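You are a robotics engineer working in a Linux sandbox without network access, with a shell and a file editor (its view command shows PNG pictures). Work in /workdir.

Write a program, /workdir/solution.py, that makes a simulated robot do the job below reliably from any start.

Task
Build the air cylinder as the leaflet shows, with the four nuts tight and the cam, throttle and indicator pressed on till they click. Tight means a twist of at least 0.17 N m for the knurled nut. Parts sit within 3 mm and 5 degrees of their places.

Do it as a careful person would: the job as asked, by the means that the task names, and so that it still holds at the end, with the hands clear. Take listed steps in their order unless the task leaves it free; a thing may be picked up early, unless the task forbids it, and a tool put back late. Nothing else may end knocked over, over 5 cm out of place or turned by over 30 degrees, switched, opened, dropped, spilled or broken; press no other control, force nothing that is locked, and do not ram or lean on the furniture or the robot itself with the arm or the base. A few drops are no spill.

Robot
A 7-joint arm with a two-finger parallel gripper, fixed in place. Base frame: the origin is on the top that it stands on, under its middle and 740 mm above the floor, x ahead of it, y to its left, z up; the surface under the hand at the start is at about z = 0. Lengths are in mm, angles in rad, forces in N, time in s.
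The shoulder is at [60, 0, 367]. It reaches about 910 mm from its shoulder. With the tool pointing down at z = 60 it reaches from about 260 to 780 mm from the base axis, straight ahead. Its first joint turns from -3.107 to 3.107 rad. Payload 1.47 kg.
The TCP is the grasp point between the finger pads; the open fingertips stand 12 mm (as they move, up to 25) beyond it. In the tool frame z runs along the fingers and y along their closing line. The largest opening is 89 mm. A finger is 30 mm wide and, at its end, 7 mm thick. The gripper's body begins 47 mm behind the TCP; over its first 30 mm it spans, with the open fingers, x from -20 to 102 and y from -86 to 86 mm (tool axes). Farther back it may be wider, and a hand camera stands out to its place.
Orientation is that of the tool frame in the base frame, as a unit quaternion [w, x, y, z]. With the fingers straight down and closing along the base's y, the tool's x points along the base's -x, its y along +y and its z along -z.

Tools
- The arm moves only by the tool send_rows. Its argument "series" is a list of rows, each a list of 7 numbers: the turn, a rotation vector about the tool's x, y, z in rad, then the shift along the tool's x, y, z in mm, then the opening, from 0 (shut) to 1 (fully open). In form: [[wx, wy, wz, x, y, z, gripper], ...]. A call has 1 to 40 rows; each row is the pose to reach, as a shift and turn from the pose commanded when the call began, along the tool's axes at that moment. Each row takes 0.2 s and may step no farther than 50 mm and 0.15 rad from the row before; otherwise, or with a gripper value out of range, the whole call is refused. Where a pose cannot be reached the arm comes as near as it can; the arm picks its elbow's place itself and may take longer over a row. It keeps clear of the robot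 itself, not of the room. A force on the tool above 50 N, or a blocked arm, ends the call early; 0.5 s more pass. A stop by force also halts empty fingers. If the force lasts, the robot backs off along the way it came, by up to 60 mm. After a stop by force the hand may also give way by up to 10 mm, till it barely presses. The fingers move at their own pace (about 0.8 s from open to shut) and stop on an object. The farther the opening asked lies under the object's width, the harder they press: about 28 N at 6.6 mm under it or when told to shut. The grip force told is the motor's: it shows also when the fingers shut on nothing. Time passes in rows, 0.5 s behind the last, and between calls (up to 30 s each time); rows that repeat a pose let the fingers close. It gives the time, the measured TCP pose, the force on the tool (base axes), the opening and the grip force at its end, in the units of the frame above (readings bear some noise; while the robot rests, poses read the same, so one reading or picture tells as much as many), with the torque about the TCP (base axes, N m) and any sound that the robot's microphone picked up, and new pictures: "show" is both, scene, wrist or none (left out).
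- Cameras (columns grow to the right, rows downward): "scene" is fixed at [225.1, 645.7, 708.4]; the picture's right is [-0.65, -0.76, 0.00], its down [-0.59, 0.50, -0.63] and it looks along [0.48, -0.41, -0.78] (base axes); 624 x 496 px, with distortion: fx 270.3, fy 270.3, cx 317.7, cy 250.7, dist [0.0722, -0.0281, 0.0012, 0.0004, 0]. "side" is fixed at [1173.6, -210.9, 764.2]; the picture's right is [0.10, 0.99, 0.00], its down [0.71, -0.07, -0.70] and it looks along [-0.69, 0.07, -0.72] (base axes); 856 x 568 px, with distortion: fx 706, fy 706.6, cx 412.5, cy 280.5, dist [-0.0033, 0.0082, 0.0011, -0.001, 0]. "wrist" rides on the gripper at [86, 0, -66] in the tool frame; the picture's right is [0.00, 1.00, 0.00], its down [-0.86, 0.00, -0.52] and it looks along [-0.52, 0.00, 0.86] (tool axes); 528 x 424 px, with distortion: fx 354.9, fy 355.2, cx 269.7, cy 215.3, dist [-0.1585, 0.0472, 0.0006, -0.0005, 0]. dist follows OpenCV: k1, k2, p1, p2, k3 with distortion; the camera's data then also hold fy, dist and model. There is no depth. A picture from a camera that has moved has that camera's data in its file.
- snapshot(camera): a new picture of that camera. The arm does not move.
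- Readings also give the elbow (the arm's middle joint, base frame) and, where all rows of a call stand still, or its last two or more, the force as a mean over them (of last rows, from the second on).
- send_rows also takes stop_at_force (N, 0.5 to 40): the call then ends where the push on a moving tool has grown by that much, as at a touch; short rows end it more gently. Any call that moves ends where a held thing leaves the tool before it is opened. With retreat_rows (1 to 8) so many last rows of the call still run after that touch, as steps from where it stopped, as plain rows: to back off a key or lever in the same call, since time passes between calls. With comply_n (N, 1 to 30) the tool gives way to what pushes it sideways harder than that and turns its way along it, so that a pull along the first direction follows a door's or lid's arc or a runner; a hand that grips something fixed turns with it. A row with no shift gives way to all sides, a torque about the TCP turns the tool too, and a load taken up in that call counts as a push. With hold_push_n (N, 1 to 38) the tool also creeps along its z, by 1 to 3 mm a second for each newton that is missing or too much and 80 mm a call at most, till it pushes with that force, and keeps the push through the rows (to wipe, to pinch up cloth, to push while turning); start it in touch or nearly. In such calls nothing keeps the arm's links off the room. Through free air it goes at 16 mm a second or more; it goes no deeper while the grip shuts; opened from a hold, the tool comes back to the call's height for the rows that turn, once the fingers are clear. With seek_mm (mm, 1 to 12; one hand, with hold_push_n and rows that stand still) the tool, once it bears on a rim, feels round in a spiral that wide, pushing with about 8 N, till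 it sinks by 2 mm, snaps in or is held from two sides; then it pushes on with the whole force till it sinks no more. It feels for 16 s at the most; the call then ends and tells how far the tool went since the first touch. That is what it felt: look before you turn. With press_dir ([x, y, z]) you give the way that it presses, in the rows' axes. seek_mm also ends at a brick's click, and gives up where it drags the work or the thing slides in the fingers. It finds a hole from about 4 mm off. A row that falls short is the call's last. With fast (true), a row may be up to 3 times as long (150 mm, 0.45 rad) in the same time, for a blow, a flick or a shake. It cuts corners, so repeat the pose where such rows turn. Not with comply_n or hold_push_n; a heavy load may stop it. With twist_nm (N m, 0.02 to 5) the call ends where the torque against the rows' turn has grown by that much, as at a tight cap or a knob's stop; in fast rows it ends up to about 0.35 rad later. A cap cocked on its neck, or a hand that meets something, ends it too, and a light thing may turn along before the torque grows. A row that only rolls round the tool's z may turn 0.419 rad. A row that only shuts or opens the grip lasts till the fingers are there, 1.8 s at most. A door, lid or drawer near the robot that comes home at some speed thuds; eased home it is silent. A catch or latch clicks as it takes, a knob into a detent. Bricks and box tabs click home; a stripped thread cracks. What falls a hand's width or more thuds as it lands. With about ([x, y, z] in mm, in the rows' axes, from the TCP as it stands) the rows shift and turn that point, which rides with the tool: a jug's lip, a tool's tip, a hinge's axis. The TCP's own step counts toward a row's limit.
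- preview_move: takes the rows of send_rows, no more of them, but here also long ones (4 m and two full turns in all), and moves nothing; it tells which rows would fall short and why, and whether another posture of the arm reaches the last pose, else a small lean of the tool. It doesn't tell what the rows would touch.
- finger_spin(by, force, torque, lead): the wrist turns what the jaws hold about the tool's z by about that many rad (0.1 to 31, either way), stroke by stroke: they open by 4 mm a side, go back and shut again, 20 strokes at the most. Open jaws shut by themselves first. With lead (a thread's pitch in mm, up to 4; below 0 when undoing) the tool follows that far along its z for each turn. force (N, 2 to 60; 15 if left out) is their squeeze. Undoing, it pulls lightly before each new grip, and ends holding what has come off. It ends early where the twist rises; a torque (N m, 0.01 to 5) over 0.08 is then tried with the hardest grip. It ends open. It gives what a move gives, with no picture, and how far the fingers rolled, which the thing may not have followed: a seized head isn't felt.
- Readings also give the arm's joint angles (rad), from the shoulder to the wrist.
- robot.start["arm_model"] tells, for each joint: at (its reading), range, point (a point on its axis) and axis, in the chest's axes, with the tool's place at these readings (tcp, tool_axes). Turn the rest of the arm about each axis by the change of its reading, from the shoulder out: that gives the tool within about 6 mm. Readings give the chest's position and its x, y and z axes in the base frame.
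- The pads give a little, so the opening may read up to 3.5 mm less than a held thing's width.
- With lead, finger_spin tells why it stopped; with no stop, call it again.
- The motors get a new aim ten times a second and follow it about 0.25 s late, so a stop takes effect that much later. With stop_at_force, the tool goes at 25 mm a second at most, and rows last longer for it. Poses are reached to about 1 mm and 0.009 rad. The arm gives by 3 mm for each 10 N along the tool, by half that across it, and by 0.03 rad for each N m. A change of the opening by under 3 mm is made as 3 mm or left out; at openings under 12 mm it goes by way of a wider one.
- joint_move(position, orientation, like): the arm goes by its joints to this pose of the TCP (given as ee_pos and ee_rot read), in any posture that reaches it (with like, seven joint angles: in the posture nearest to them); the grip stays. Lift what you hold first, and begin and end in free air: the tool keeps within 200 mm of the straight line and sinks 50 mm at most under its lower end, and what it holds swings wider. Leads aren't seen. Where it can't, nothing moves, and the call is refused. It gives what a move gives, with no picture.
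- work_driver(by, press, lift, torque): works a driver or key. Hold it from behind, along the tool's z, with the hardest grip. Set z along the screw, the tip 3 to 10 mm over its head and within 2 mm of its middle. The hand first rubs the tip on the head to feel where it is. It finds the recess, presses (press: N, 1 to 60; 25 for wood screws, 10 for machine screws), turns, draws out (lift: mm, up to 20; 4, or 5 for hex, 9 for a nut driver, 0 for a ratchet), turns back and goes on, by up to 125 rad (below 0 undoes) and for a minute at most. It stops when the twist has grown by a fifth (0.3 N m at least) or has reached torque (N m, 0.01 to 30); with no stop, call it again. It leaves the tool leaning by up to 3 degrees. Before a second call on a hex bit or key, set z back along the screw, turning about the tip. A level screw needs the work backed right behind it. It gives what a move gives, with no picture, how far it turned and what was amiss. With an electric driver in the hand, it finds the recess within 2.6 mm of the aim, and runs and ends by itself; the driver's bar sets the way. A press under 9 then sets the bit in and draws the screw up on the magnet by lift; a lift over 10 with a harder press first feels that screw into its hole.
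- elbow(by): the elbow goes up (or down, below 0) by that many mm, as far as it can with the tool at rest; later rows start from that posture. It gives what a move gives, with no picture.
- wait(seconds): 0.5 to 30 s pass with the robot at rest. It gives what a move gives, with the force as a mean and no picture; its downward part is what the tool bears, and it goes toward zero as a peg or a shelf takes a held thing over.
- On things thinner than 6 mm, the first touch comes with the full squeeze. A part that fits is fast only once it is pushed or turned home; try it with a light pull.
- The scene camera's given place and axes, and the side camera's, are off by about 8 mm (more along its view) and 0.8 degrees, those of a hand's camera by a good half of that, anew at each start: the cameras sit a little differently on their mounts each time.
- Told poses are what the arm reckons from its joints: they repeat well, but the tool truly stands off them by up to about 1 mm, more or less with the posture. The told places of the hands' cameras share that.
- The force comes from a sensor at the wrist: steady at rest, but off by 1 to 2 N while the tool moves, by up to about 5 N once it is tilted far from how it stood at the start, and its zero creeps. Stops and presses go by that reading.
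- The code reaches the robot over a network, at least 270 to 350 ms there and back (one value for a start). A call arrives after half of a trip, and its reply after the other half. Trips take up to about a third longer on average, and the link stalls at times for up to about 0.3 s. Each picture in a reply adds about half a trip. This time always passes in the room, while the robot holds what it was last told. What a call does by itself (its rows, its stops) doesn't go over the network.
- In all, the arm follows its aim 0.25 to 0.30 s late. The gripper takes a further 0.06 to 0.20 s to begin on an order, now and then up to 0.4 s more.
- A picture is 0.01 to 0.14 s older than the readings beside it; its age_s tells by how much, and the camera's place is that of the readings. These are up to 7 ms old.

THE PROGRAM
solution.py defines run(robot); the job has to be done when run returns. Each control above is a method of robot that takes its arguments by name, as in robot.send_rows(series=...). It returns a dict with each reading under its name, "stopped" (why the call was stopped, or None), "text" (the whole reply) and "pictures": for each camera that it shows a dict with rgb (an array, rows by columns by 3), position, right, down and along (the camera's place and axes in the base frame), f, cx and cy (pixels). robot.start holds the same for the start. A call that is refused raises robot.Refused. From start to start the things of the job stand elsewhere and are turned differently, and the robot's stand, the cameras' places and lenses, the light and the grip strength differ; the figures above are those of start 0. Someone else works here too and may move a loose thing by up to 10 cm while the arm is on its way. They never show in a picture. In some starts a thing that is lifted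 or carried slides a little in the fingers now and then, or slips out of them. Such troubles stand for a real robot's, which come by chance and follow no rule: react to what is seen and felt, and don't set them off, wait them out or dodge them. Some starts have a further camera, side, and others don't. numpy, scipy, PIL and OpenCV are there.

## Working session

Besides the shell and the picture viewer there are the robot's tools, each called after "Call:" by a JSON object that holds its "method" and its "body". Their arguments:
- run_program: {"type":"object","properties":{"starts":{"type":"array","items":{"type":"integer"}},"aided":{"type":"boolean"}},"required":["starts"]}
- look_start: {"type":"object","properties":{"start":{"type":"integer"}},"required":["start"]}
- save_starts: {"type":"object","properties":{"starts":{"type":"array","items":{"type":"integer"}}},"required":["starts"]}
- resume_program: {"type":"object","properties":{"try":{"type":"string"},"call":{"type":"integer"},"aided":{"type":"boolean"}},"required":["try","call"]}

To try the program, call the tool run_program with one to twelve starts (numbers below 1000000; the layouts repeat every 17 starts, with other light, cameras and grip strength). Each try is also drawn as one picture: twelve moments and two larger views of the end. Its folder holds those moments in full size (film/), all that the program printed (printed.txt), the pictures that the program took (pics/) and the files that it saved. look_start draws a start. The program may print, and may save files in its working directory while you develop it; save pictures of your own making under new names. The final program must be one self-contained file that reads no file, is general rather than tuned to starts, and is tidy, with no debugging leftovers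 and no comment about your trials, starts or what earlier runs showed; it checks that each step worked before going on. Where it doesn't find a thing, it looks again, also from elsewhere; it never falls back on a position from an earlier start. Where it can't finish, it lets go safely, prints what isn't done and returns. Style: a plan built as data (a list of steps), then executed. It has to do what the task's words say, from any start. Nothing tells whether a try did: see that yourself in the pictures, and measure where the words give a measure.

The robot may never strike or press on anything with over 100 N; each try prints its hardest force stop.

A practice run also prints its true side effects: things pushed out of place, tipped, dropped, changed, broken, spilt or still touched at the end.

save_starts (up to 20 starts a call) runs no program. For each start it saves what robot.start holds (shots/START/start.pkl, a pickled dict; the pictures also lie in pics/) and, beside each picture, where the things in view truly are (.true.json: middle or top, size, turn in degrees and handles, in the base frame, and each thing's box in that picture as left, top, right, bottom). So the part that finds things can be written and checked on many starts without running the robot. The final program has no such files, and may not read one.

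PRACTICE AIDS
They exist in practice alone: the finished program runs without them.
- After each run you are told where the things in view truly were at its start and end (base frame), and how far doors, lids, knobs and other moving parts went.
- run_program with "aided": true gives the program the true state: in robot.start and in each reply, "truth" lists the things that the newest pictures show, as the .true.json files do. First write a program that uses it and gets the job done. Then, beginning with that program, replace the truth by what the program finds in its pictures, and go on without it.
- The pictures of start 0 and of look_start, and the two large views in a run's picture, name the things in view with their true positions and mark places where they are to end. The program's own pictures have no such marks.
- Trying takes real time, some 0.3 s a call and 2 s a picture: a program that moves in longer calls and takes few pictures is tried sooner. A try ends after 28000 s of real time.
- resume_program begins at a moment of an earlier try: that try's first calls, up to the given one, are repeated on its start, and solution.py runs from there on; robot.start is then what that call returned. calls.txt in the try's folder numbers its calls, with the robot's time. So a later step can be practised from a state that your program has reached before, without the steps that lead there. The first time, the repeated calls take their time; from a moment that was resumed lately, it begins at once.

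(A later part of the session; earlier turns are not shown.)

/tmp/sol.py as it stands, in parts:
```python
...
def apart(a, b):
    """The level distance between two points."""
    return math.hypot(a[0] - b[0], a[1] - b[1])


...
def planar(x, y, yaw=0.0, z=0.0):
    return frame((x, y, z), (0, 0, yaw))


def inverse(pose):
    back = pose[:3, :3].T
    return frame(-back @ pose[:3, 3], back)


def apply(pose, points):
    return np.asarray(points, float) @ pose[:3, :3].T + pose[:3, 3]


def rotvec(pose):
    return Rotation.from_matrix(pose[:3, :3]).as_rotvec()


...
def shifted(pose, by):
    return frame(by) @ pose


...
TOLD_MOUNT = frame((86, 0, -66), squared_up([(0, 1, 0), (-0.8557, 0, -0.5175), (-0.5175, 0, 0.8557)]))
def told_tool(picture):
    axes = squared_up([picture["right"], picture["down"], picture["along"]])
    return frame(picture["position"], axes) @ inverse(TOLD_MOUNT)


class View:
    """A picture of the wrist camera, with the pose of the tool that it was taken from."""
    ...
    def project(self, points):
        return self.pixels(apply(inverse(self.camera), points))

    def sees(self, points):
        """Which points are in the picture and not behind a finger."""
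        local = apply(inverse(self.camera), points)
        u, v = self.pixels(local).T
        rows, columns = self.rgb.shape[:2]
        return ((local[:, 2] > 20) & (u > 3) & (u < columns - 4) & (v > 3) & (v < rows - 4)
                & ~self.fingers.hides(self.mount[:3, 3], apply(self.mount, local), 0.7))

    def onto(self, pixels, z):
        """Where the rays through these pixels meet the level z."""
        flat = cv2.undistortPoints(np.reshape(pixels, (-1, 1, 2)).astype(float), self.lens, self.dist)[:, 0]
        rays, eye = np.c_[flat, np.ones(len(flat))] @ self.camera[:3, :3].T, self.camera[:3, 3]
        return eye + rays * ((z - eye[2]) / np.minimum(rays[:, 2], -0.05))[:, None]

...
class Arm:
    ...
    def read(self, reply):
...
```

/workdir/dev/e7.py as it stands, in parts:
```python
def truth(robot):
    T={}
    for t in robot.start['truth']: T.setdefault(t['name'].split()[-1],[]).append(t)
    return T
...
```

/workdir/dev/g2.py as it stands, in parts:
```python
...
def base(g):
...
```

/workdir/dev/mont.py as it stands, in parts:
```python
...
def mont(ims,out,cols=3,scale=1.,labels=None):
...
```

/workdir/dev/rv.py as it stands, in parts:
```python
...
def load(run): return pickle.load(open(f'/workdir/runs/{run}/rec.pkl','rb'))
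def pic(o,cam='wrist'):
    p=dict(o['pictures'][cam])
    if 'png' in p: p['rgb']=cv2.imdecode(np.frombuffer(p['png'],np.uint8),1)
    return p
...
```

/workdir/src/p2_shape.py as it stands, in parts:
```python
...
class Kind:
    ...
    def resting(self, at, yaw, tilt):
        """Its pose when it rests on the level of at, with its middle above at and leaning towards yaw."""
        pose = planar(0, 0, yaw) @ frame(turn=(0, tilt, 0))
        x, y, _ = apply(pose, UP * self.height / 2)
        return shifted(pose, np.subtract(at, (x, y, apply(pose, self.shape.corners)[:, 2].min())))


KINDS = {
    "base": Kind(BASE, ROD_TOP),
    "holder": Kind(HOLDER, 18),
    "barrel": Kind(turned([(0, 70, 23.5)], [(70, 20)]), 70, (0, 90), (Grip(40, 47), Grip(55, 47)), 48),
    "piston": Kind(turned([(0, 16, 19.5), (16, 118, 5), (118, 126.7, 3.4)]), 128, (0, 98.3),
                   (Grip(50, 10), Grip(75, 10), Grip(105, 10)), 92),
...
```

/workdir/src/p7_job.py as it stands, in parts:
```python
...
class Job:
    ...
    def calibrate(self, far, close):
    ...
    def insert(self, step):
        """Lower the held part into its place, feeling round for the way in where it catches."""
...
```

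```bash
cd /workdir && cat dev/stub.py dev/exp1.py dev/h_rec.py dev/rv.py dev/dump.py dev/tplan.py; ls runs shots; du -sh runs
```

```text
# ---- truth stand-ins for finding
def note(tag,*a):
    R=JOB.arm.robot; print(f'[{R.n} t={R.t:.0f} rt={_tm.time()-R.t0:.0f}]',tag,*a,flush=True)
def tname(t): return t['name'].split()[-1]
def tpose(t):
    k=KINDS[tname(t)]; tilt=math.radians(min(k.tilts,key=lambda d:abs(d-t['tilt'])))
    return k.resting((*t['centre'][:2],0),math.radians(t['yaw']),tilt)
def alltruth(job):
    T={}
    for e in job.arm.robot.log:
        if isinstance(e[2],dict):
            for t in e[2].get('truth',[]): T[tname(t)+(str(t['centre'][:2]) if tname(t)=='nut' else '')]=t
    return list(T.values())
def find_fixtures(self,views):
    for t in alltruth(self):
        x,y,_=t['centre']; P=planar(x,y,math.radians(t['yaw']))
        if tname(t)=='base': self.table.base=P@planar(1,13,.02)
        elif tname(t)=='leaflet': self.table.fixtures.append((LEAFLET,P@planar(0,-96)))
        else: self.table.loose.append(Thing(tname(t),tpose(t)))
    pts=np.array([t.middle[:2] for t in self.table.loose]); pts=np.vstack([pts+90*toward(a)[:2] for a in np.arange(8)*math.pi/4])
    self.table.outline=cv2.convexHull(pts.astype(np.float32))
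def lasttruth(job):
    return next(e[2]['truth'] for e in job.arm.robot.log[::-1] if isinstance(e[2],dict) and e[0]=='snapshot')
def cands(job,part):
    others=[t for t in job.table.loose if t is not part and t.name==part.name]
    return [t for t in lasttruth(job) if tname(t)==part.name and t['foot_top_z'][0]<20 and all(apart(t['centre'],o.middle)>8 for o in others)]
def spot(self,part,view):
    c=cands(self,part)
    if not c: note('not in view'); return self.search(part)
    t=min(c,key=lambda t:apart(t['centre'],part.middle))
    P=part.pose
    if apart(t['centre'],part.middle)>4 or abs(t['tilt']-math.degrees(tilt_of(P)))>10: note('MOVED',t); P=tpose(t)
    f=refine(part.kind,P,[view],3); note('seen',f); part.pose=nudged(part.kind,P,f.x)
def search(self,part):
    c=part.middle*(1,1,0)
    for d,at in((330,[(0,.5),(0,.2),(1,.2),(-1,.2)]),(330,[(1.5,.2),(1,.2),(0,0)]),(500,[(-1.5,.3),(0,.5),(0,0)])):
        v=self.view_of(c,d,at)
        if v and cands(self,part):
            t=min(cands(self,part),key=lambda t:apart(t['centre'],c)); note('FOUND',t); P=tpose(t)
            if t['tilt']>20:
                fs=[(refine(part.kind,Q,[v],3),Q) for Q in (part.kind.resting((*t['centre'][:2],0),a,tilt_of(P)) for a in np.arange(16)*math.tau/16)]
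                f,Q=max(fs,key=lambda e:e[0].match); P=nudged(part.kind,Q,f.x); note('axis',math.degrees(heading(P[:3,2])),f)
            part.pose=P; return
    note('NOTFOUND',[t for t in lasttruth(self) if tname(t)==part.name],[t for t in lasttruth(self) if tname(t)=='base'])
    raise Trouble('not found')
def nearest(self,name): return min((t for t in self.table.loose if t.name==name),key=lambda t:apart(t.middle,self.table.base[:3,3]))
Job.find_fixtures=find_fixtures; Job.take_stock=lambda s,v:None; Job.spot=spot; Job.search=search; Job.nearest=nearest
def run(robot):
    global JOB
    robot=Rec(robot)
    try:
        JOB=Job(robot); JOB.survey()
        for step in PLAN:
            try: JOB.perform(step)
            except Exception: _tb.print_exc(); note('FAILED',step.name); JOB.part=None
            note('DONE',step.name,[(tname(t),t['centre'],t['tilt'],t['foot_top_z']) for t in lasttruth(JOB) if tname(t) in(step.name,'base') and t['centre'][2]>30])
        JOB.arm.go(raised(JOB.arm.aim,80))
    except BaseException: _tb.print_exc()
    robot.save()

def nut_yaw(job,rod):
    job.arm.look(); p=apply(job.table.base,(*rod,0))
    T=lasttruth(job); c=[t for t in T if tname(t)=='nut' and apart(t['centre'],p)<12]
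    b=[(t['centre'][:2],t['yaw']) for t in T if tname(t)=='base']
    return c[0]['yaw'] if c else float('nan'),b
def x_twist(self,rod,limits,speed,deeper):
    arm=self.arm
    outward = heading(apply(self.table.base, (*rod, 0)) - self.table.base[:3, 3])
    roll = (outward - arm.kinematics.polar(self.table.base)[1] + 0.5 + QUARTER) % math.pi - QUARTER
    self.travel(raised(self.over_nut(rod, roll), 25), NUT_OPENING + 6)
    self.track_base(arm.look())
    P=raised(self.over_nut(rod, roll),-deeper)
    if not self.feel(P): raise Trouble("the hand does not get round the nut")
    y0,b=nut_yaw(self,rod); out=[]
    for lim in limits:
        for k in range(3):
            arm.jaws(0)
            if lim==9:
                r=arm.robot.finger_spin(by=1.0,force=28,torque=0.22); arm.read(r); arm.aim=arm.pose; note('spin',r['text'].split('chest axes')[1][50:].replace('\n',' | '),r['moment']); st=True
            else: st=not arm.roll(math.copysign(1.0,lim),speed,twist_nm=abs(lim))
            tq=arm.torque; tn=roll-arm.kinematics.polar(arm.aim)[3]
            arm.go(P if False else arm.aim,opening=NUT_OPENING,rest=1); arm.go(P)
            y,b=nut_yaw(self,rod); out.append(f'{lim}:{"S" if st else "-"} hand {math.degrees(tn):.0f} nut {math.degrees(wrap(math.radians(y0-y))):.0f} M{tq}'); y0=y
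            if st or abs(lim)>0.22 or lim<0: break
    note('XT',rod,speed,deeper,' | '.join(out),b)
    self.rise()
def x_tighten(self,step):
    h=int(abs(self.arm.robot.start['ee_pos'][0]*10)+abs(self.arm.robot.start['ee_pos'][1]*10))
    speed=(0.04,0.08,0.16)[h%3]; deeper=(0,3)[(h//3)%2]
    for lims in ((0.12,),(0.2,0.2)):
        for rod in RODS: x_twist(self,rod,lims,speed,deeper)
    x_twist(self,RODS[0],(0.2,0.24,0.28,0.4,-0.1,-0.15,-0.2,0.2,0.2),speed,deeper)
    x_twist(self,RODS[1],(0.2,9,0.2),speed,deeper)
    return True
Job.tighten=x_tighten


# ---- development harness
import pickle as _pk, time as _tm, traceback as _tb
REPLAY = None
LIMIT_S, LIMIT_CALLS = 3000, 1200
class Watchdog(BaseException): pass
class Rec:
    def __init__(s, robot):
        s._r = robot; s.Refused = robot.Refused; s.start = robot.start; s.old = []; s.t0 = _tm.time(); s.n = 0; s.t = 0
        if REPLAY:
            old = _pk.load(open(f'/workdir/runs/{REPLAY[0]}/rec.pkl', 'rb')); k = 0
            for e in old:
                if isinstance(e[2], dict):
                    for p in e[2].get('pictures', {}).values():
                        if 'png' in p: p['rgb'] = cv2.imdecode(np.frombuffer(p['png'], np.uint8), 1)
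                s.old.append(e)
                if len(s.old) > 1 and isinstance(e[2], dict): k += 1
                if k == REPLAY[1]: break
            s.start = s.old.pop(0)[2]
        s.log = [('start', {}, s.start)]
    def __getattr__(s, name):
        def call(**kw):
            if _tm.time() - s.t0 > LIMIT_S or s.n > LIMIT_CALLS: raise Watchdog()
            if s.old:
                was, kw0, o = s.old.pop(0)
                assert was == name, f'replay differs at {s.n + 1}: {was} vs {name}'
                if isinstance(o, str):
                    s.log.append((name, kw0, o)); raise s.Refused(o)
                kw = kw0
            else:
                try: o = getattr(s._r, name)(**kw)
                except s.Refused as e:
                    s.log.append((name, kw, 'REFUSED ' + str(e))); raise
            s.n += 1; s.t = o.get('t', s.t); s.log.append((name, kw, o)); return o
        return call
    def save(s):
        for _, _, o in s.log:
            if isinstance(o, dict):
                for p in o.get('pictures', {}).values():
                    if not isinstance(p['rgb'], bytes): p['png'] = p.get('png') or cv2.imencode('.png', p['rgb'])[1].tobytes(); p['rgb'] = b''
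        _pk.dump(s.log, open('rec.pkl', 'wb'))
np.set_printoptions(precision=2, suppress=True, linewidth=200)
import sys,pickle,cv2,numpy as np
sys.path.insert(0,'/workdir/dev')
from mont import mont
def load(run): return pickle.load(open(f'/workdir/runs/{run}/rec.pkl','rb'))
def pic(o,cam='wrist'):
    p=dict(o['pictures'][cam])
    if 'png' in p: p['rgb']=cv2.imdecode(np.frombuffer(p['png'],np.uint8),1)
    return p
if __name__=='__main__':
    import glob
    run=glob.glob(f'/workdir/runs/{sys.argv[1]}*')[0].split('/')[-1]
    L=load(run); ks=[int(k) for k in sys.argv[2].split(',')]
    cols=int(sys.argv[3]) if len(sys.argv)>3 else 3
    sc=float(sys.argv[4]) if len(sys.argv)>4 else 1
    mont([pic(L[k][2])['rgb'] for k in ks],'/workdir/v/m.png',cols,sc,ks)
import sys,glob; sys.path.insert(0,'/workdir/dev')
from rv import *
np.set_printoptions(precision=2,suppress=True,linewidth=200)
run=glob.glob(f'/workdir/runs/{sys.argv[1]}*')[0].split('/')[-1]
L=load(run); names=sys.argv[4].split(',') if len(sys.argv)>4 else []
for k in range(int(sys.argv[2]),min(int(sys.argv[3])+1,len(L))):
    n,kw,o=L[k]
    if isinstance(o,str): print(k,n,o); continue
    tr=[(t['name'].split()[-1],t['centre'],t['yaw'],t['tilt'],t['foot_top_z']) for t in o.get('truth',[]) if t['name'].split()[-1] in names and (not t['name'].endswith('nut') or t['centre'][2]>12)]
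    if n=='snapshot': print(k,'snap',tr); continue
    print(k,n[:4],{a[:5]:b for a,b in kw.items() if a!='series'},(len(kw['series']),*np.round(kw['series'][-1],2)[[2,5,6]].tolist()) if 'series' in kw else '',o['ee_pos'],o['force'],o['moment'],o['finger_gap'],(o['stopped'] or '')[:30],o.get('heard') or '')
import sys,pickle,time,json
sys.path.insert(0,'/workdir')
exec(''.join(open(f'/workdir/src/{n}.py').read() for n in('p1_geom','p2_shape','p3_view','p5_arm','p6_plan')))
from tab import truth
np.set_printoptions(precision=2,suppress=True,linewidth=200)
@dataclass
class Step: name:str; at:tuple; release:float
STEPS=[Step('barrel',AXIS,30),Step('piston',AXIS,35),Step('sleeve',AXIS,95),Step('spring',AXIS,76),Step('cap',AXIS,95)]+[Step('nut',r,120) for r in RODS]+[Step('bush',AXIS,116),Step('cam',AXIS,154),Step('throttle',THROTTLE_PORT,35),Step('indicator',INDICATOR_PORT,35)]
LEAF={8:(419,-250,180),12:(223,-363,135),13:(207,-513,138),16:(200,-480,135)}
class R: pass
def setup(s):
    r=R(); r.start=pickle.load(open(f'/workdir/shots/{s}/start.pkl','rb')); arm=Arm(r); tb=Table()
    arm.aim=hand_pose((420,0,400),0); arm.joints=arm.kinematics.solve(arm.aim)
    T=truth(s); lf=LEAF.get(s)
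    for t in T:
        n=t['name'].split()[-1]; x,y,_=t['centre']; yaw=math.radians(t['yaw'])
        if n=='base': tb.base=planar(x,y,yaw)@planar(0,15)
        elif n=='leaflet': lf=(x,y,t['yaw'])
        else: tb.loose.append(Thing(n,KINDS[n].resting((x,y,0),yaw,math.radians(t['tilt']))))
    tb.fixtures.append((LEAFLET,planar(lf[0],lf[1],math.radians(lf[2]))@planar(0,-96)))
    pts=np.array([t.middle[:2] for t in tb.loose]); pts=np.vstack([pts+100*toward(a)[:2] for a in np.arange(8)*math.pi/4])
    tb.outline=cv2.convexHull(pts.astype(np.float32))
    return arm,tb,Planner(arm,tb)
def do(arm,tb,pl,part,st):
    out=[]
    for k in range(5):
        t0=time.time()
        try: m=pl.next_move(part,st)
        except Trouble: out.append(f'FAIL at {part.middle} tilt {tilt_of(part.pose):.2f} ({time.time()-t0:.1f}s)'); break
        a,b=arm.kinematics.polar(m.pick),arm.kinematics.polar(m.place)
        out.append(f'[r{a[0]:.0f} psi{a[3]:.1f} p{math.degrees(a[4]):.0f} w{m.width} o{m.opening} e{np.linalg.norm(m.entry-m.pick):.0f} -> r{b[0]:.0f} psi{b[3]:.1f} p{math.degrees(b[4]):.0f} {time.time()-t0:.1f}s]')
        arm.aim=raised(m.place,50); arm.joints=arm.kinematics.solve(arm.aim,arm.kinematics.solve(m.place)); part.pose=m.place@m.held
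        if m.final: break
    return out
if __name__=='__main__':
  for s in map(int,sys.argv[1:]):
    arm,tb,pl=setup(s); print('---',s)
    for st in STEPS:
        part=next(t for t in tb.loose if t.name==st.name); out=do(arm,tb,pl,part,st)
        if len(out)>1 or ' p0 ' not in out[0]: print('  ',st.name,*out)
        tb.loose.remove(part); tb.built.append(Thing(st.name,planar(*st.at,0,{'sleeve':51,'spring':51,'nut':114}.get(st.name,st.release))))
runs:
002_start3
003_start9
004_start3
005_start2
006_start3
007_start3
008_start3
009_start3
010_start3
011_start1
012_start0
012_start1
012_start13
012_start16
013_start1
013_start13
014_start18
014_start30
014_start35
014_start47
014_start52
015_start30
016_start0
016_start3
017_start3
018_start102
018_start104
018_start105
018_start106
018_start107
018_start108
018_start109
018_start110
018_start111
018_start112
018_start113
018_start114

shots:
0
1
10
11
12
13
14
15
16
2
3
4
5
6
7
8
9
1.8G	runs
```

View /workdir/start0/pics/000_scene.png

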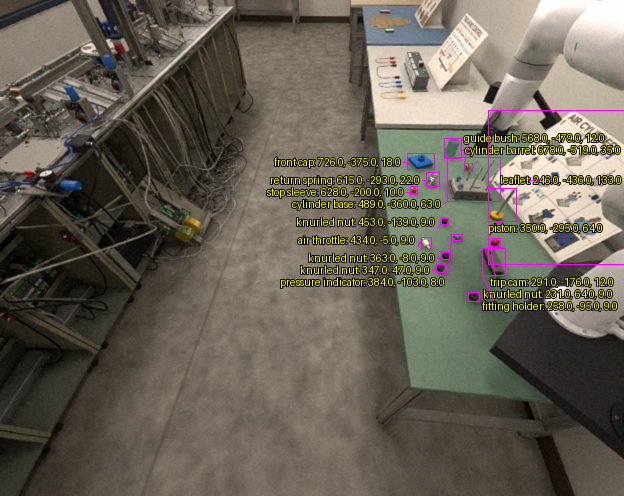

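View /workdir/start0/pics/000_side.png

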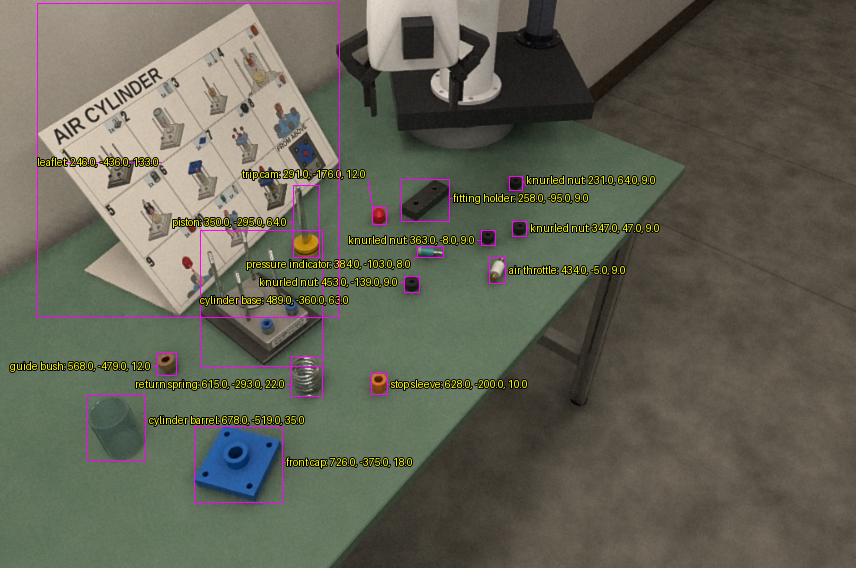

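```bash
cd /workdir && cat dev/mont.py && python - <<'E'
import sys; sys.path.insert(0,'dev')
from rv import *
L=load('018_start102')
ks=[k for k,e in enumerate(L) if e[0]=='snapshot']
print(ks[:20], len(ks), len(L))
print(L[ks[0]][2].keys()); print(L[ks[3]][2]['truth'][:2])
mont([pic(L[k][2])['rgb'] for k in ks[:12]],'/workdir/v/m.png',3,1,ks[:12])
E
```

```text
import sys,pickle,numpy as np,cv2
from PIL import Image
def mont(ims,out,cols=3,scale=1.,labels=None):
    ims=[cv2.resize(i,None,fx=scale,fy=scale,interpolation=cv2.INTER_CUBIC if scale>1 else cv2.INTER_AREA) if scale!=1 else i.copy() for i in ims]
    h=max(i.shape[0] for i in ims); w=max(i.shape[1] for i in ims)
    rows=-(-len(ims)//cols); W=np.zeros((rows*h,cols*w,3),np.uint8)
    for k,i in enumerate(ims):
        i=np.ascontiguousarray(i)
        if labels: cv2.putText(i,str(labels[k]),(4,16),0,.55,(255,255,0),1,cv2.LINE_AA)
        W[(k//cols)*h:(k//cols)*h+i.shape[0],(k%cols)*w:(k%cols)*w+i.shape[1]]=i
    Image.fromarray(W).save(out)
[6, 8, 10, 12, 14, 16, 18, 20, 22, 24, 26, 28, 31, 35, 39, 47, 51, 55, 58, 63] 140 730
dict_keys(['stopped', 'text', 'taken', 'truth', 'pictures'])
[{'name': 'cylinder base', 'centre': [489.0, -360.0, 63.0], 'size': [110.0, 140.0, 126.0], 'yaw': 133.0, 'tilt': 0, 'foot_top_z': [0.0, 126.0]}, {'name': 'cylinder barrel', 'centre': [678.0, -519.0, 35.0], 'size': [47.0, 47.0, 70.0], 'yaw': -114.0, 'tilt': 0, 'foot_top_z': [0.0, 70.0]}]
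```

View /workdir/v/m.png

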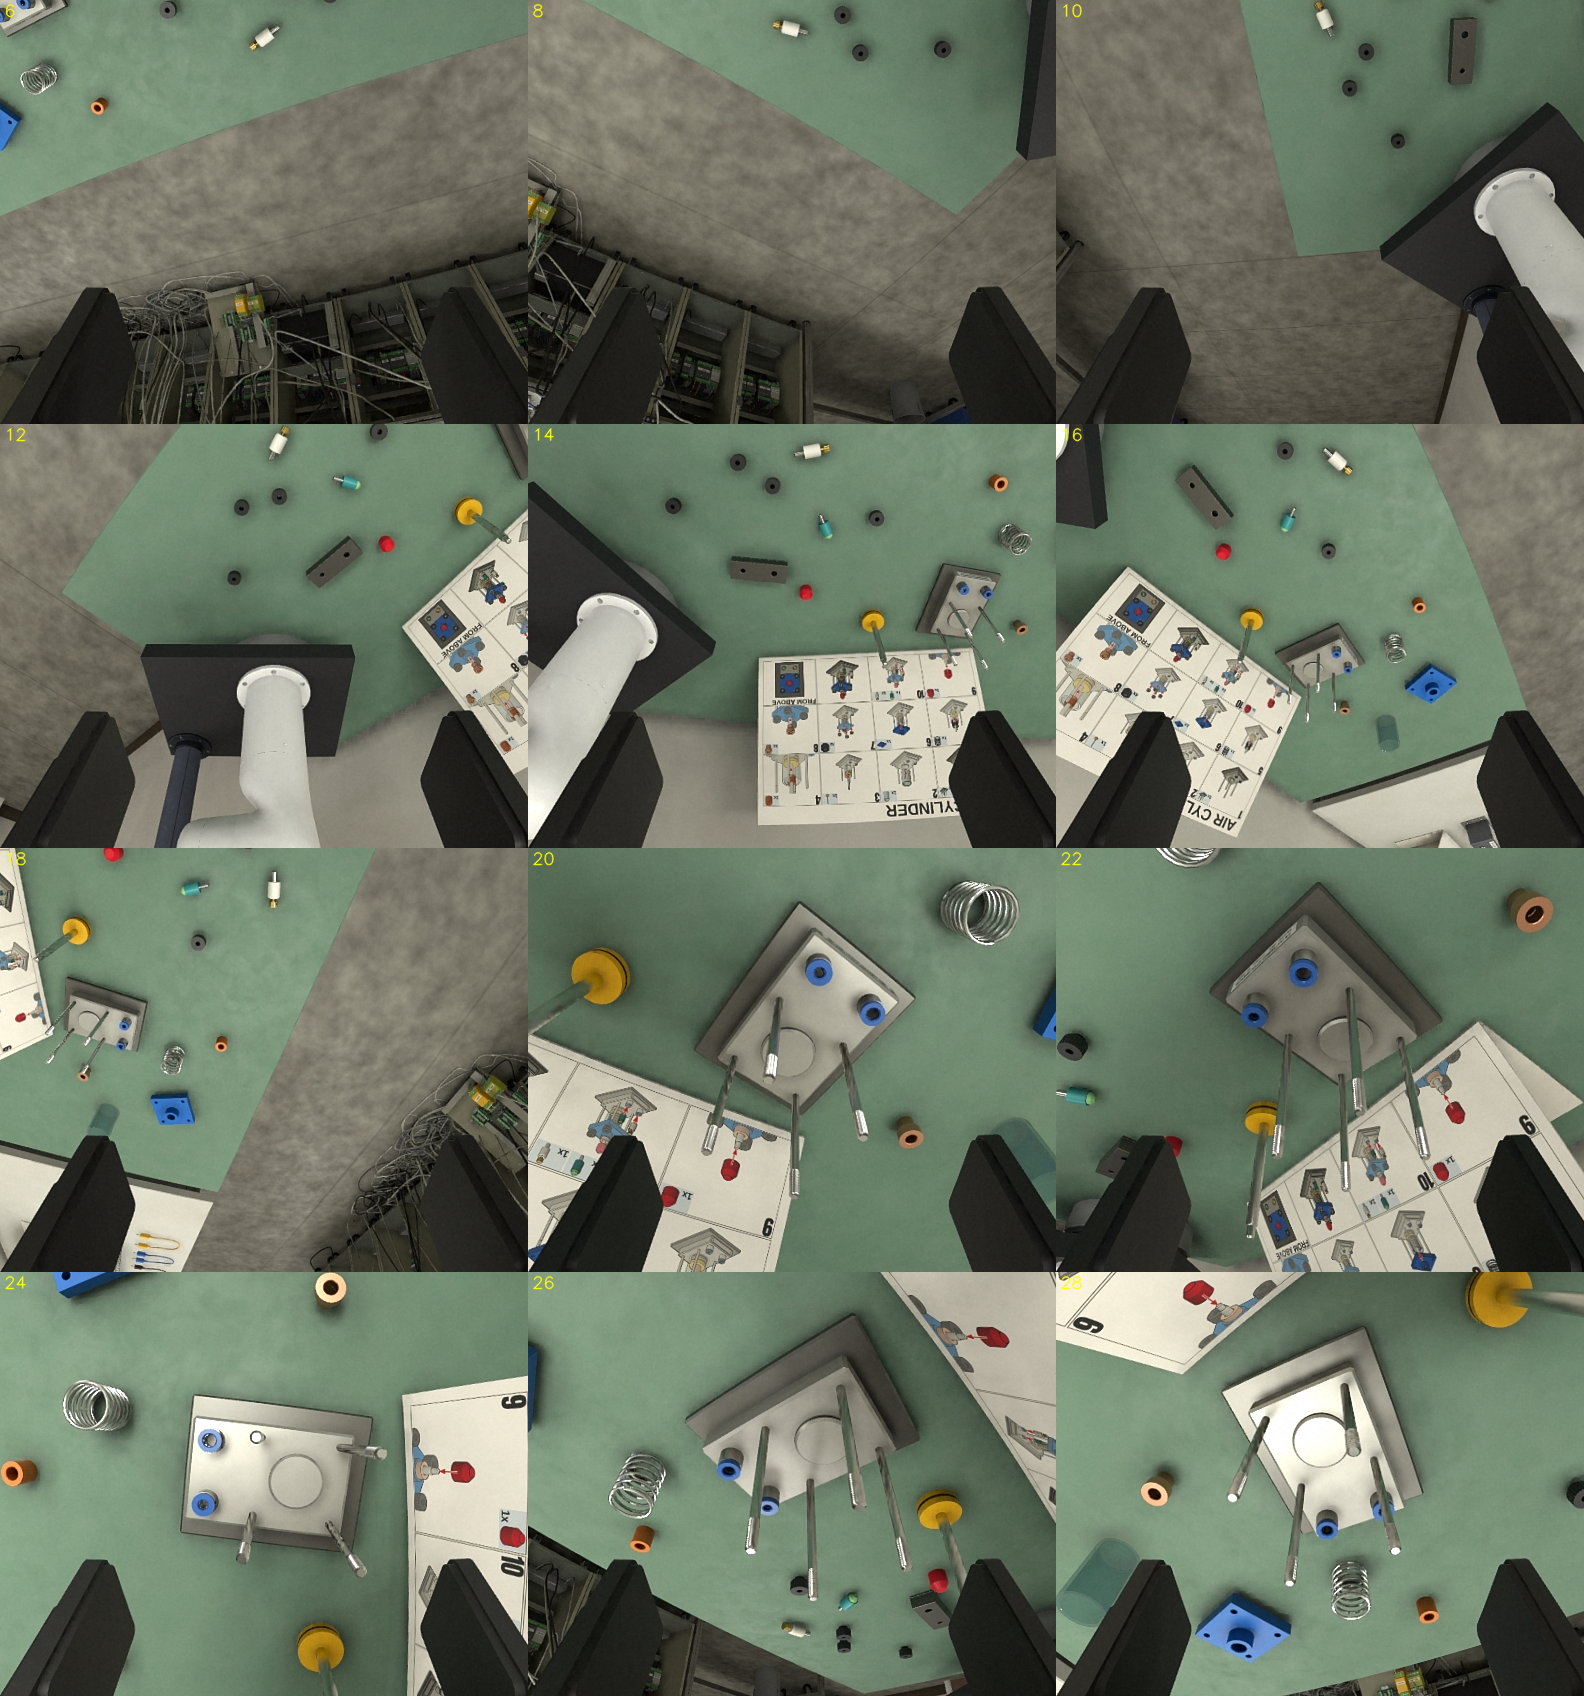

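```bash
cd /workdir && mkdir -p cache && cat > dev/data.py <<'E'
"""Offline views of recorded runs, with a calibrated mount and the truth."""
import sys,os,pickle,glob,time
sys.path.insert(0,'/workdir/dev')
from rv import load,pic,mont
SRC=os.environ.get('SRC','p1_geom p2_shape p3_view p4_find p5_arm p6_plan p7_job').split()
for n in SRC: exec(compile(open(f'/workdir/src/{n}.py').read(),f'/workdir/src/{n}.py','exec'))
np.set_printoptions(precision=2,suppress=True,linewidth=200)
def note(*a): pass
RUNS=['016_start0','016_start3']+[f'018_start{s}' for s in (102,*range(104,115))]
def tname(t): return t['name'].split()[-1]
def tpose(t):
    x,y,_=t['centre']; P=planar(x,y,math.radians(t['yaw']))
    if tname(t)=='base': return P@planar(0,15)
    if tname(t)=='leaflet': return P@planar(0,-96)
    k=KINDS[tname(t)]; tilt=math.radians(min(k.tilts,key=lambda d:abs(d-t['tilt'])))
    return k.resting((x,y,t['foot_top_z'][0] if t['foot_top_z'][0]>3 else 0),math.radians(t['yaw']),tilt)
def shots(run):
    """light list of (k, picture with png, tool, gap, truth), and the start"""
    f=f'/workdir/cache/{run}.pkl'
    if os.path.exists(f): return pickle.load(open(f,'rb'))
    L=load(run); out=[]; offs=[]
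    for k,(n,kw,o) in enumerate(L):
        if not isinstance(o,dict): continue
        if 'ee_pos' in o: last=o
        if n=='snapshot':
            p=o['pictures']['wrist']; tool=told_tool(p); offs.append(np.array(last['ee_pos'])-tool[:3,3])
            out.append((k,p,shifted(tool,np.median(offs,axis=0)),last['finger_gap'],o.get('truth')))
    start={k:v for k,v in L[0][2].items() if k!='pictures'}
    pickle.dump((out,start),open(f,'wb')); return out,start
def mkview(s,mount=None):
    p=dict(s[1]); p['rgb']=cv2.imdecode(np.frombuffer(p['png'],np.uint8),1)
    v=View(p,s[2],s[3]); v.k=s[0]; v.truth=s[4]
    if mount is not None: v.mount=mount
    return v
class R_: pass
def mkjob(start):
    r=R_(); r.start=start; return Job(r)
def mount_of(run):
    f=f'/workdir/cache/{run}_mount.pkl'
    if os.path.exists(f): return pickle.load(open(f,'rb'))
    S,start=shots(run); V=[mkview(s) for s in S[:12]]; job=mkjob(start)
    job.table.base=next(tpose(t) for v in V for t in v.truth if tname(t)=='base')
    close=[v for v in V[7:] if v.tool[2,3]>150 and apart(v.onto((264,212),65)[0],job.table.base[:3,3])<60]
    job.calibrate(V[:7],close); r=(job.arm.mount,job.table.base,len(close)); pickle.dump(r,open(f,'wb')); return r
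if __name__=='__main__':
    for run in RUNS:
        t0=time.time(); m,b,n=mount_of(run); d=inverse(TOLD_MOUNT)@m
        S,_=shots(run); tb=next(tpose(t) for s in S for t in s[4] if tname(t)=='base')
        print(run,len(S),n,d[:3,3],np.degrees(rotvec(d)),(b-tb)[:2,3],round(time.time()-t0,1),flush=True)
E
ls runs/018_start109; python dev/data.py
```

```text
pics
printed.txt
rec.pkl
solution.py
016_start0 44 5 [  3.81  -2.89 -10.52] [-0.25 -0.2   0.02] [0.15 0.53] 2.4
016_start3 68 5 [-3.38  3.45 -2.34] [-0.2   0.11  0.28] [-0.72  0.17] 2.5
018_start102 140 5 [-2.62  3.09 11.83] [ 0.28 -0.14  0.08] [-0.24  1.57] 2.4
018_start104 134 5 [ 2.74  1.97 -4.26] [-0.    0.47  0.11] [ 0.26 -0.73] 2.6
018_start105 134 5 [-9.26  1.32  1.31] [-0.26  0.51  0.35] [-0.13 -0.31] 2.6
018_start106 152 5 [-7.91 -0.81 -1.97] [ 0.14  0.09 -0.3 ] [-0.24  0.35] 2.5
018_start107 143 5 [-0.28 -2.52  4.36] [0.62 0.24 0.34] [ 0.32 -1.51] 2.2
018_start108 149 5 [-1.47 -4.07 -2.84] [-0.2  -0.    0.18] [0.16 0.45] 2.6
018_start109 140 5 [ 1.05  0.54 -3.55] [-0.4  -0.16  0.03] [-0.65  0.53] 2.3
018_start110 148 4 [-6.76  0.35 -0.68] [-0.31  1.8  -1.6 ] [1.48 0.06] 2.1
018_start111 138 5 [-1.28 -4.81  7.8 ] [ 0.27 -0.   -0.01] [-0.09 -0.57] 2.3
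018_start112 170 5 [-5.5   3.5   8.14] [-0.41 -0.19  0.29] [0.02 0.33] 2.6
018_start113 144 3 [-0.78 -1.26 -5.01] [-0.05 -0.41 -0.28] [-0.13  0.59] 1.8
018_start114 143 5 [-1.63  1.75 -1.04] [-0.34  0.34 -0.27] [ 0.33 -0.23] 2.3
```

```bash
cd /workdir && grep -h calib runs/018_start1*/printed.txt | cut -c1-260; cat > dev/col.py <<'E'
exec(open('/workdir/dev/data.py').read().split("if __name__")[0])
def table_colour(v):
    im=v.image[::4,::4].reshape(-1,3); r,g,b=im.T
    m=(g>1.12*r)&(g>1.05*b)&(g>50)
    return np.median(im[m],0) if m.sum()>300 else None, m.mean()
out={}
for run in RUNS:
    S,_=shots(run); m,_,_=mount_of(run); tc=[]
    for s in S[:45]:
        v=mkview(s,m); c,share=table_colour(v)
        if c is None: continue
        tc.append(c)
        for t in v.truth:
            n=tname(t)
            if n=='leaflet' or t['foot_top_z'][0]>1 or (n in('throttle','indicator')): continue
            P=tpose(t); sh=KINDS[n].shape
            if not v.sees(apply(P,sh.corners)).all(): continue
            hull=sh.hulls[0 if n in('piston',) else -1] if n!='base' else sh.hulls[-1]
            M=np.zeros(v.rgb.shape[:2],np.uint8); cv2.fillConvexPoly(M,cv2.convexHull(np.rint(v.project(apply(P,hull))).astype(np.int32)),1)
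            M=cv2.erode(M,np.ones((5,5)))
            px=v.image[M>0]
            if len(px)>15: out.setdefault(n,[]).append((run,s[0],px[np.random.choice(len(px),60)],c))
    tc=np.array(tc); print(run,np.median(tc,0),tc.min(0),tc.max(0),'r/g',np.percentile(tc[:,0]/tc[:,1],[0,50,100]),'b/g',np.percentile(tc[:,2]/tc[:,1],[0,50,100]))
pickle.dump(out,open('cache/col.pkl','wb'))
E
python dev/col.py
```

```text
[28 t=54 rt=64] calib [-2.34  5.17 10.2   0.01 -0.   -0.    0.12  0.97 -0.01] 0.8955136981419257 Fit(x=array([-2.58,  3.11, 11.84,  0.  , -0.  ,  0.  ,  0.33,  1.1 , -0.02]), match=0.7033183347418446, count=4123)
[26 t=48 rt=57] calib [ 3.03  2.33 -4.62  0.    0.01 -0.   -1.82  2.14 -0.02] 1.138159316988718 Fit(x=array([ 2.73,  1.98, -4.27, -0.  ,  0.01,  0.  , -1.65,  2.37, -0.02]), match=0.6484079483332442, count=4676)
[26 t=51 rt=55] calib [-7.95  1.88  0.99 -0.    0.    0.01 -1.02  2.33 -0.02] 1.0789519616422316 Fit(x=array([-9.26,  1.33,  1.29, -0.  ,  0.01,  0.01, -0.95,  2.35, -0.01]), match=0.7257087495591905, count=4608)
[26 t=50 rt=62] calib [-7.08 -1.03 -2.22  0.   -0.   -0.   -0.98  1.64 -0.02] 0.395482293243292 Fit(x=array([-7.92, -0.81, -1.97,  0.  ,  0.  , -0.01, -1.08,  1.62, -0.01]), match=0.7459987351312691, count=4566)
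[26 t=48 rt=61] calib [-0.76 -3.16  4.07  0.01  0.01  0.   -2.23  0.84 -0.03] 0.8055974846794894 Fit(x=array([-0.28, -2.51,  4.37,  0.01,  0.  ,  0.01, -2.12,  0.99, -0.03]), match=0.7376729545863807, count=4512)
[28 t=54 rt=63] calib [-1.43 -3.44 -3.29 -0.   -0.    0.   -0.76  2.43 -0.02] 0.6898112529454861 Fit(x=array([-1.48, -4.07, -2.83, -0.  , -0.  ,  0.  , -0.84,  2.48, -0.02]), match=0.6909134615384616, count=4550)
[28 t=51 rt=66] calib [ 0.12  0.63 -4.06 -0.01  0.   -0.   -0.23  2.2  -0.02] 0.7533903956952605 Fit(x=array([ 1.03,  0.54, -3.55, -0.01, -0.  ,  0.  , -0.12,  2.08, -0.03]), match=0.6211268565069701, count=4609)
[26 t=48 rt=57] calib [ 0.02  1.82 -1.45  0.    0.   -0.01 -2.    1.87 -0.02] 1.7470621396649129 Fit(x=array([-5.1 ,  0.69, -0.89, -0.  ,  0.02, -0.02, -2.36,  1.92,  0.  ]), match=0.5937087518601191, count=5250)
[28 t=52 rt=62] calib [-1.21 -4.35  7.23  0.01 -0.   -0.   -1.6   2.25 -0.02] 1.4082098517631922 Fit(x=array([-1.28, -4.84,  7.83,  0.  , -0.  , -0.  , -1.44,  2.32, -0.02]), match=0.7102246156944295, count=4636)
[26 t=49 rt=52] calib [-5.22  4.4   7.59 -0.   -0.    0.   -0.93  1.6  -0.02] 1.4935456135865277 Fit(x=array([-5.48,  3.52,  8.14, -0.01, -0.  ,  0.01, -1.29,  2.09, -0.03]), match=0.6554538844998877, count=4454)
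[22 t=46 rt=48] calib [-0.28  0.92 -6.62  0.01 -0.01 -0.   -1.05  2.34 -0.02] 0.7809481937408135 Fit(x=array([-0.78, -1.26, -5.01, -0.  , -0.01, -0.  , -0.92,  2.62, -0.02]), match=0.7000752456051924, count=3534)
[26 t=48 rt=51] calib [-0.29  2.02 -0.91 -0.   -0.    0.   -0.4   2.4  -0.03] 0.6166257294616664 Fit(x=array([-1.62,  1.75, -1.03, -0.01,  0.01, -0.  , -0.84,  2.4 , -0.02]), match=0.6360745361120699, count=4708)
016_start0 [115.45 132.49 107.21] [ 96.54 110.53  89.17] [133.31 152.99 124.22] r/g [0.86 0.87 0.88] b/g [0.8  0.81 0.81]
016_start3 [ 94.85 120.98  99.39] [ 81.14 103.67  85.39] [107.78 134.54 112.73] r/g [0.78 0.79 0.8 ] b/g [0.82 0.83 0.84]
018_start102 [108.44 132.25 108.2 ] [ 92.7  114.51  92.81] [125.01 153.5  124.88] r/g [0.81 0.82 0.83] b/g [0.81 0.82 0.83]
018_start104 [ 93.72 119.97 107.16] [77.14 99.14 87.86] [107.58 136.14 122.42] r/g [0.78 0.78 0.79] b/g [0.89 0.89 0.9 ]
018_start105 [129.03 147.02 118.8 ] [111.73 127.61 101.94] [155.98 176.63 143.33] r/g [0.86 0.88 0.89] b/g [0.8  0.81 0.82]
018_start106 [102.56 127.3  106.43] [ 85.68 108.8   89.61] [113.16 141.31 117.01] r/g [0.79 0.8  0.81] b/g [0.82 0.83 0.84]
018_start107 [131.87 161.1  134.49] [116.17 143.39 118.34] [144.56 178.64 148.41] r/g [0.8  0.81 0.83] b/g [0.82 0.83 0.85]
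018_start108 [110.14 141.12 122.05] [ 93.33 121.23 103.87] [138.24 174.41 152.7 ] r/g [0.77 0.78 0.8 ] b/g [0.85 0.87 0.88]
018_start109 [ 96.56 120.65  99.82] [ 81.17 101.04  83.48] [118.43 144.16 121.54] r/g [0.8  0.8  0.82] b/g [0.82 0.83 0.84]
018_start110 [ 99.53 122.25 103.17] [78.   96.13 80.86] [116.46 142.84 120.28] r/g [0.81 0.81 0.82] b/g [0.84 0.84 0.85]
018_start111 [ 93.49 109.65  89.97] [81.38 95.86 77.84] [107.53 124.99 103.42] r/g [0.84 0.85 0.86] b/g [0.81 0.81 0.83]
018_start112 [105.93 121.14  94.58] [ 90.72 104.15  80.98] [117.24 134.   104.69] r/g [0.86 0.87 0.88] b/g [0.77 0.78 0.8 ]
018_start113 [103.54 135.16 112.92] [ 89.79 118.96  98.22] [119.   153.22 129.08] r/g [0.75 0.77 0.78] b/g [0.83 0.84 0.85]
018_start114 [ 86.56 111.09  92.55] [74.17 95.76 79.08] [106.22 132.83 112.5 ] r/g [0.77 0.78 0.8 ] b/g [0.83 0.84 0.85]
```

```bash
cd /workdir && python -c "import matplotlib; print(matplotlib.__version__)"; cat > dev/col2.py <<'E'
import pickle,numpy as np,cv2
np.set_printoptions(precision=2,suppress=True,linewidth=200)
D=pickle.load(open('cache/col.pkl','rb'))
REF=np.array([105,128,107.])
for n,L in D.items():
    px=np.vstack([p/c*REF for _,_,p,c in L]); hsv=cv2.cvtColor((px/255).astype(np.float32)[None],cv2.COLOR_RGB2HSV)[0]
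    a=np.log((px[:,0]+4)/(px[:,1]+4)); b=np.log((px[:,2]+4)/(px[:,1]+4)); l=px.max(1)/128
    q=[5,25,50,75,95]
    print(f'{n:8s}',len(L),'H',np.percentile((hsv[:,0]+30)%360-30,q).round(),'S',np.percentile(hsv[:,1],q),'V',np.percentile(l,q),'a',np.percentile(a,q),'b',np.percentile(b,q))
E
python dev/col2.py
```

```text
sleeve   145 H [19. 24. 25. 27. 31.] S [0.53 0.67 0.76 0.81 0.95] V [0.41 0.67 0.92 1.37 1.72] a [0.29 0.47 0.54 0.6  0.92] b [-1.31 -0.92 -0.77 -0.58 -0.39]
spring   162 H [ 51.  75.  92. 107. 123.] S [0.04 0.08 0.11 0.14 0.17] V [0.45 0.62 0.75 0.93 1.37] a [-0.16 -0.1  -0.05 -0.02  0.01] b [-0.17 -0.14 -0.11 -0.08 -0.04]
nut      766 H [ 12.  36.  64. 109. 143.] S [0.03 0.04 0.06 0.13 0.22] V [0.16 0.25 0.41 0.53 0.72] a [-0.18 -0.08 -0.    0.02  0.04] b [-0.18 -0.09 -0.04 -0.02 -0.  ]
piston   79 H [41. 42. 43. 43. 53.] S [0.45 0.72 0.81 0.85 0.93] V [0.65 1.1  1.43 1.59 1.73] a [0.06 0.23 0.26 0.28 0.3 ] b [-1.93 -1.53 -1.33 -0.99 -0.51]
base     181 H [ 36.  42.  48.  60. 217.] S [0.06 0.08 0.09 0.12 0.65] V [0.6  0.9  1.14 1.32 1.65] a [-0.4   0.    0.02  0.03  0.05] b [-0.15 -0.08 -0.07 -0.06  0.44]
bush     155 H [20. 23. 26. 36. 61.] S [0.13 0.39 0.45 0.5  0.82] V [0.27 0.63 1.   1.39 1.79] a [-0.    0.14  0.27  0.35  0.62] b [-0.67 -0.41 -0.29 -0.23 -0.05]
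barrel   78 H [127. 146. 150. 153. 162.] S [0.15 0.21 0.23 0.26 0.29] V [0.64 0.7  0.75 0.81 0.89] a [-0.33 -0.28 -0.25 -0.22 -0.15] b [-0.16 -0.14 -0.12 -0.1  -0.07]
cap      76 H [211. 213. 214. 215. 218.] S [0.54 0.67 0.72 0.78 0.94] V [0.56 0.96 1.24 1.37 1.48] a [-1.42 -0.85 -0.7  -0.59 -0.36] b [0.38 0.47 0.52 0.56 0.72]
cam      159 H [-5. -4. -3. -3. 78.] S [0.42 0.69 0.76 0.82 0.91] V [0.94 1.32 1.5  1.63 1.8 ] a [-0.05  1.09  1.35  1.58  1.91] b [-0.06  0.1   0.16  0.24  0.58]
holder   64 H [ 34.  40.  47.  99. 215.] S [0.08 0.1  0.13 0.19 0.75] V [0.24 0.34 0.46 0.68 0.93] a [-0.71 -0.13  0.02  0.04  0.05] b [-0.24 -0.12 -0.08 -0.06  0.55]Traceback (most recent call last):
  File "<string>", line 1, in <module>
    import matplotlib; print(matplotlib.__version__)
    ^^^^^^^^^^^^^^^^^
ModuleNotFoundError: No module named 'matplotlib'
```

```bash
cd /workdir && cat > dev/col3.py <<'E'
exec(open('/workdir/dev/data.py').read().split("if __name__")[0])
ims=[];lab=[]
for run in ['018_start102','018_start105','018_start110','018_start111','018_start113','018_start114']:
    S,_=shots(run); m,_,_=mount_of(run)
    V=[mkview(s,m) for s in S[:14]]
    c=[(v,tpose(t)) for v in V for t in v.truth if tname(t)=='barrel' and v.sees(apply(tpose(t),[(0,0,35)])).all() and t['foot_top_z'][0]<1]
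    for v,P in (c[0],c[-1]):
        im=v.image[::4,::4].reshape(-1,3); r,g,b=im.T; tc=np.median(im[(g>1.12*r)&(g>1.05*b)&(g>50)],0)
        I=cv2.GaussianBlur(v.image,(0,0),1.5)/tc
        br=np.log((I[...,2]+.02)/(I[...,0]+.02))
        u,w=v.project(apply(P,[(0,0,35)]))[0]; x0=int(np.clip(u-130,0,528-260)); y0=int(np.clip(w-130,0,424-260)); sl=np.s_[y0:y0+260,x0:x0+260]
        ims+=[v.rgb[sl],np.repeat(np.clip(128+br*900,0,255).astype(np.uint8)[sl][...,None],3,2)]; lab+=[f'{run[-3:]} {v.k}','']
mont(ims,'v/m.png',6,1,lab)
E
python dev/col3.py
```

```text
(no output)
```

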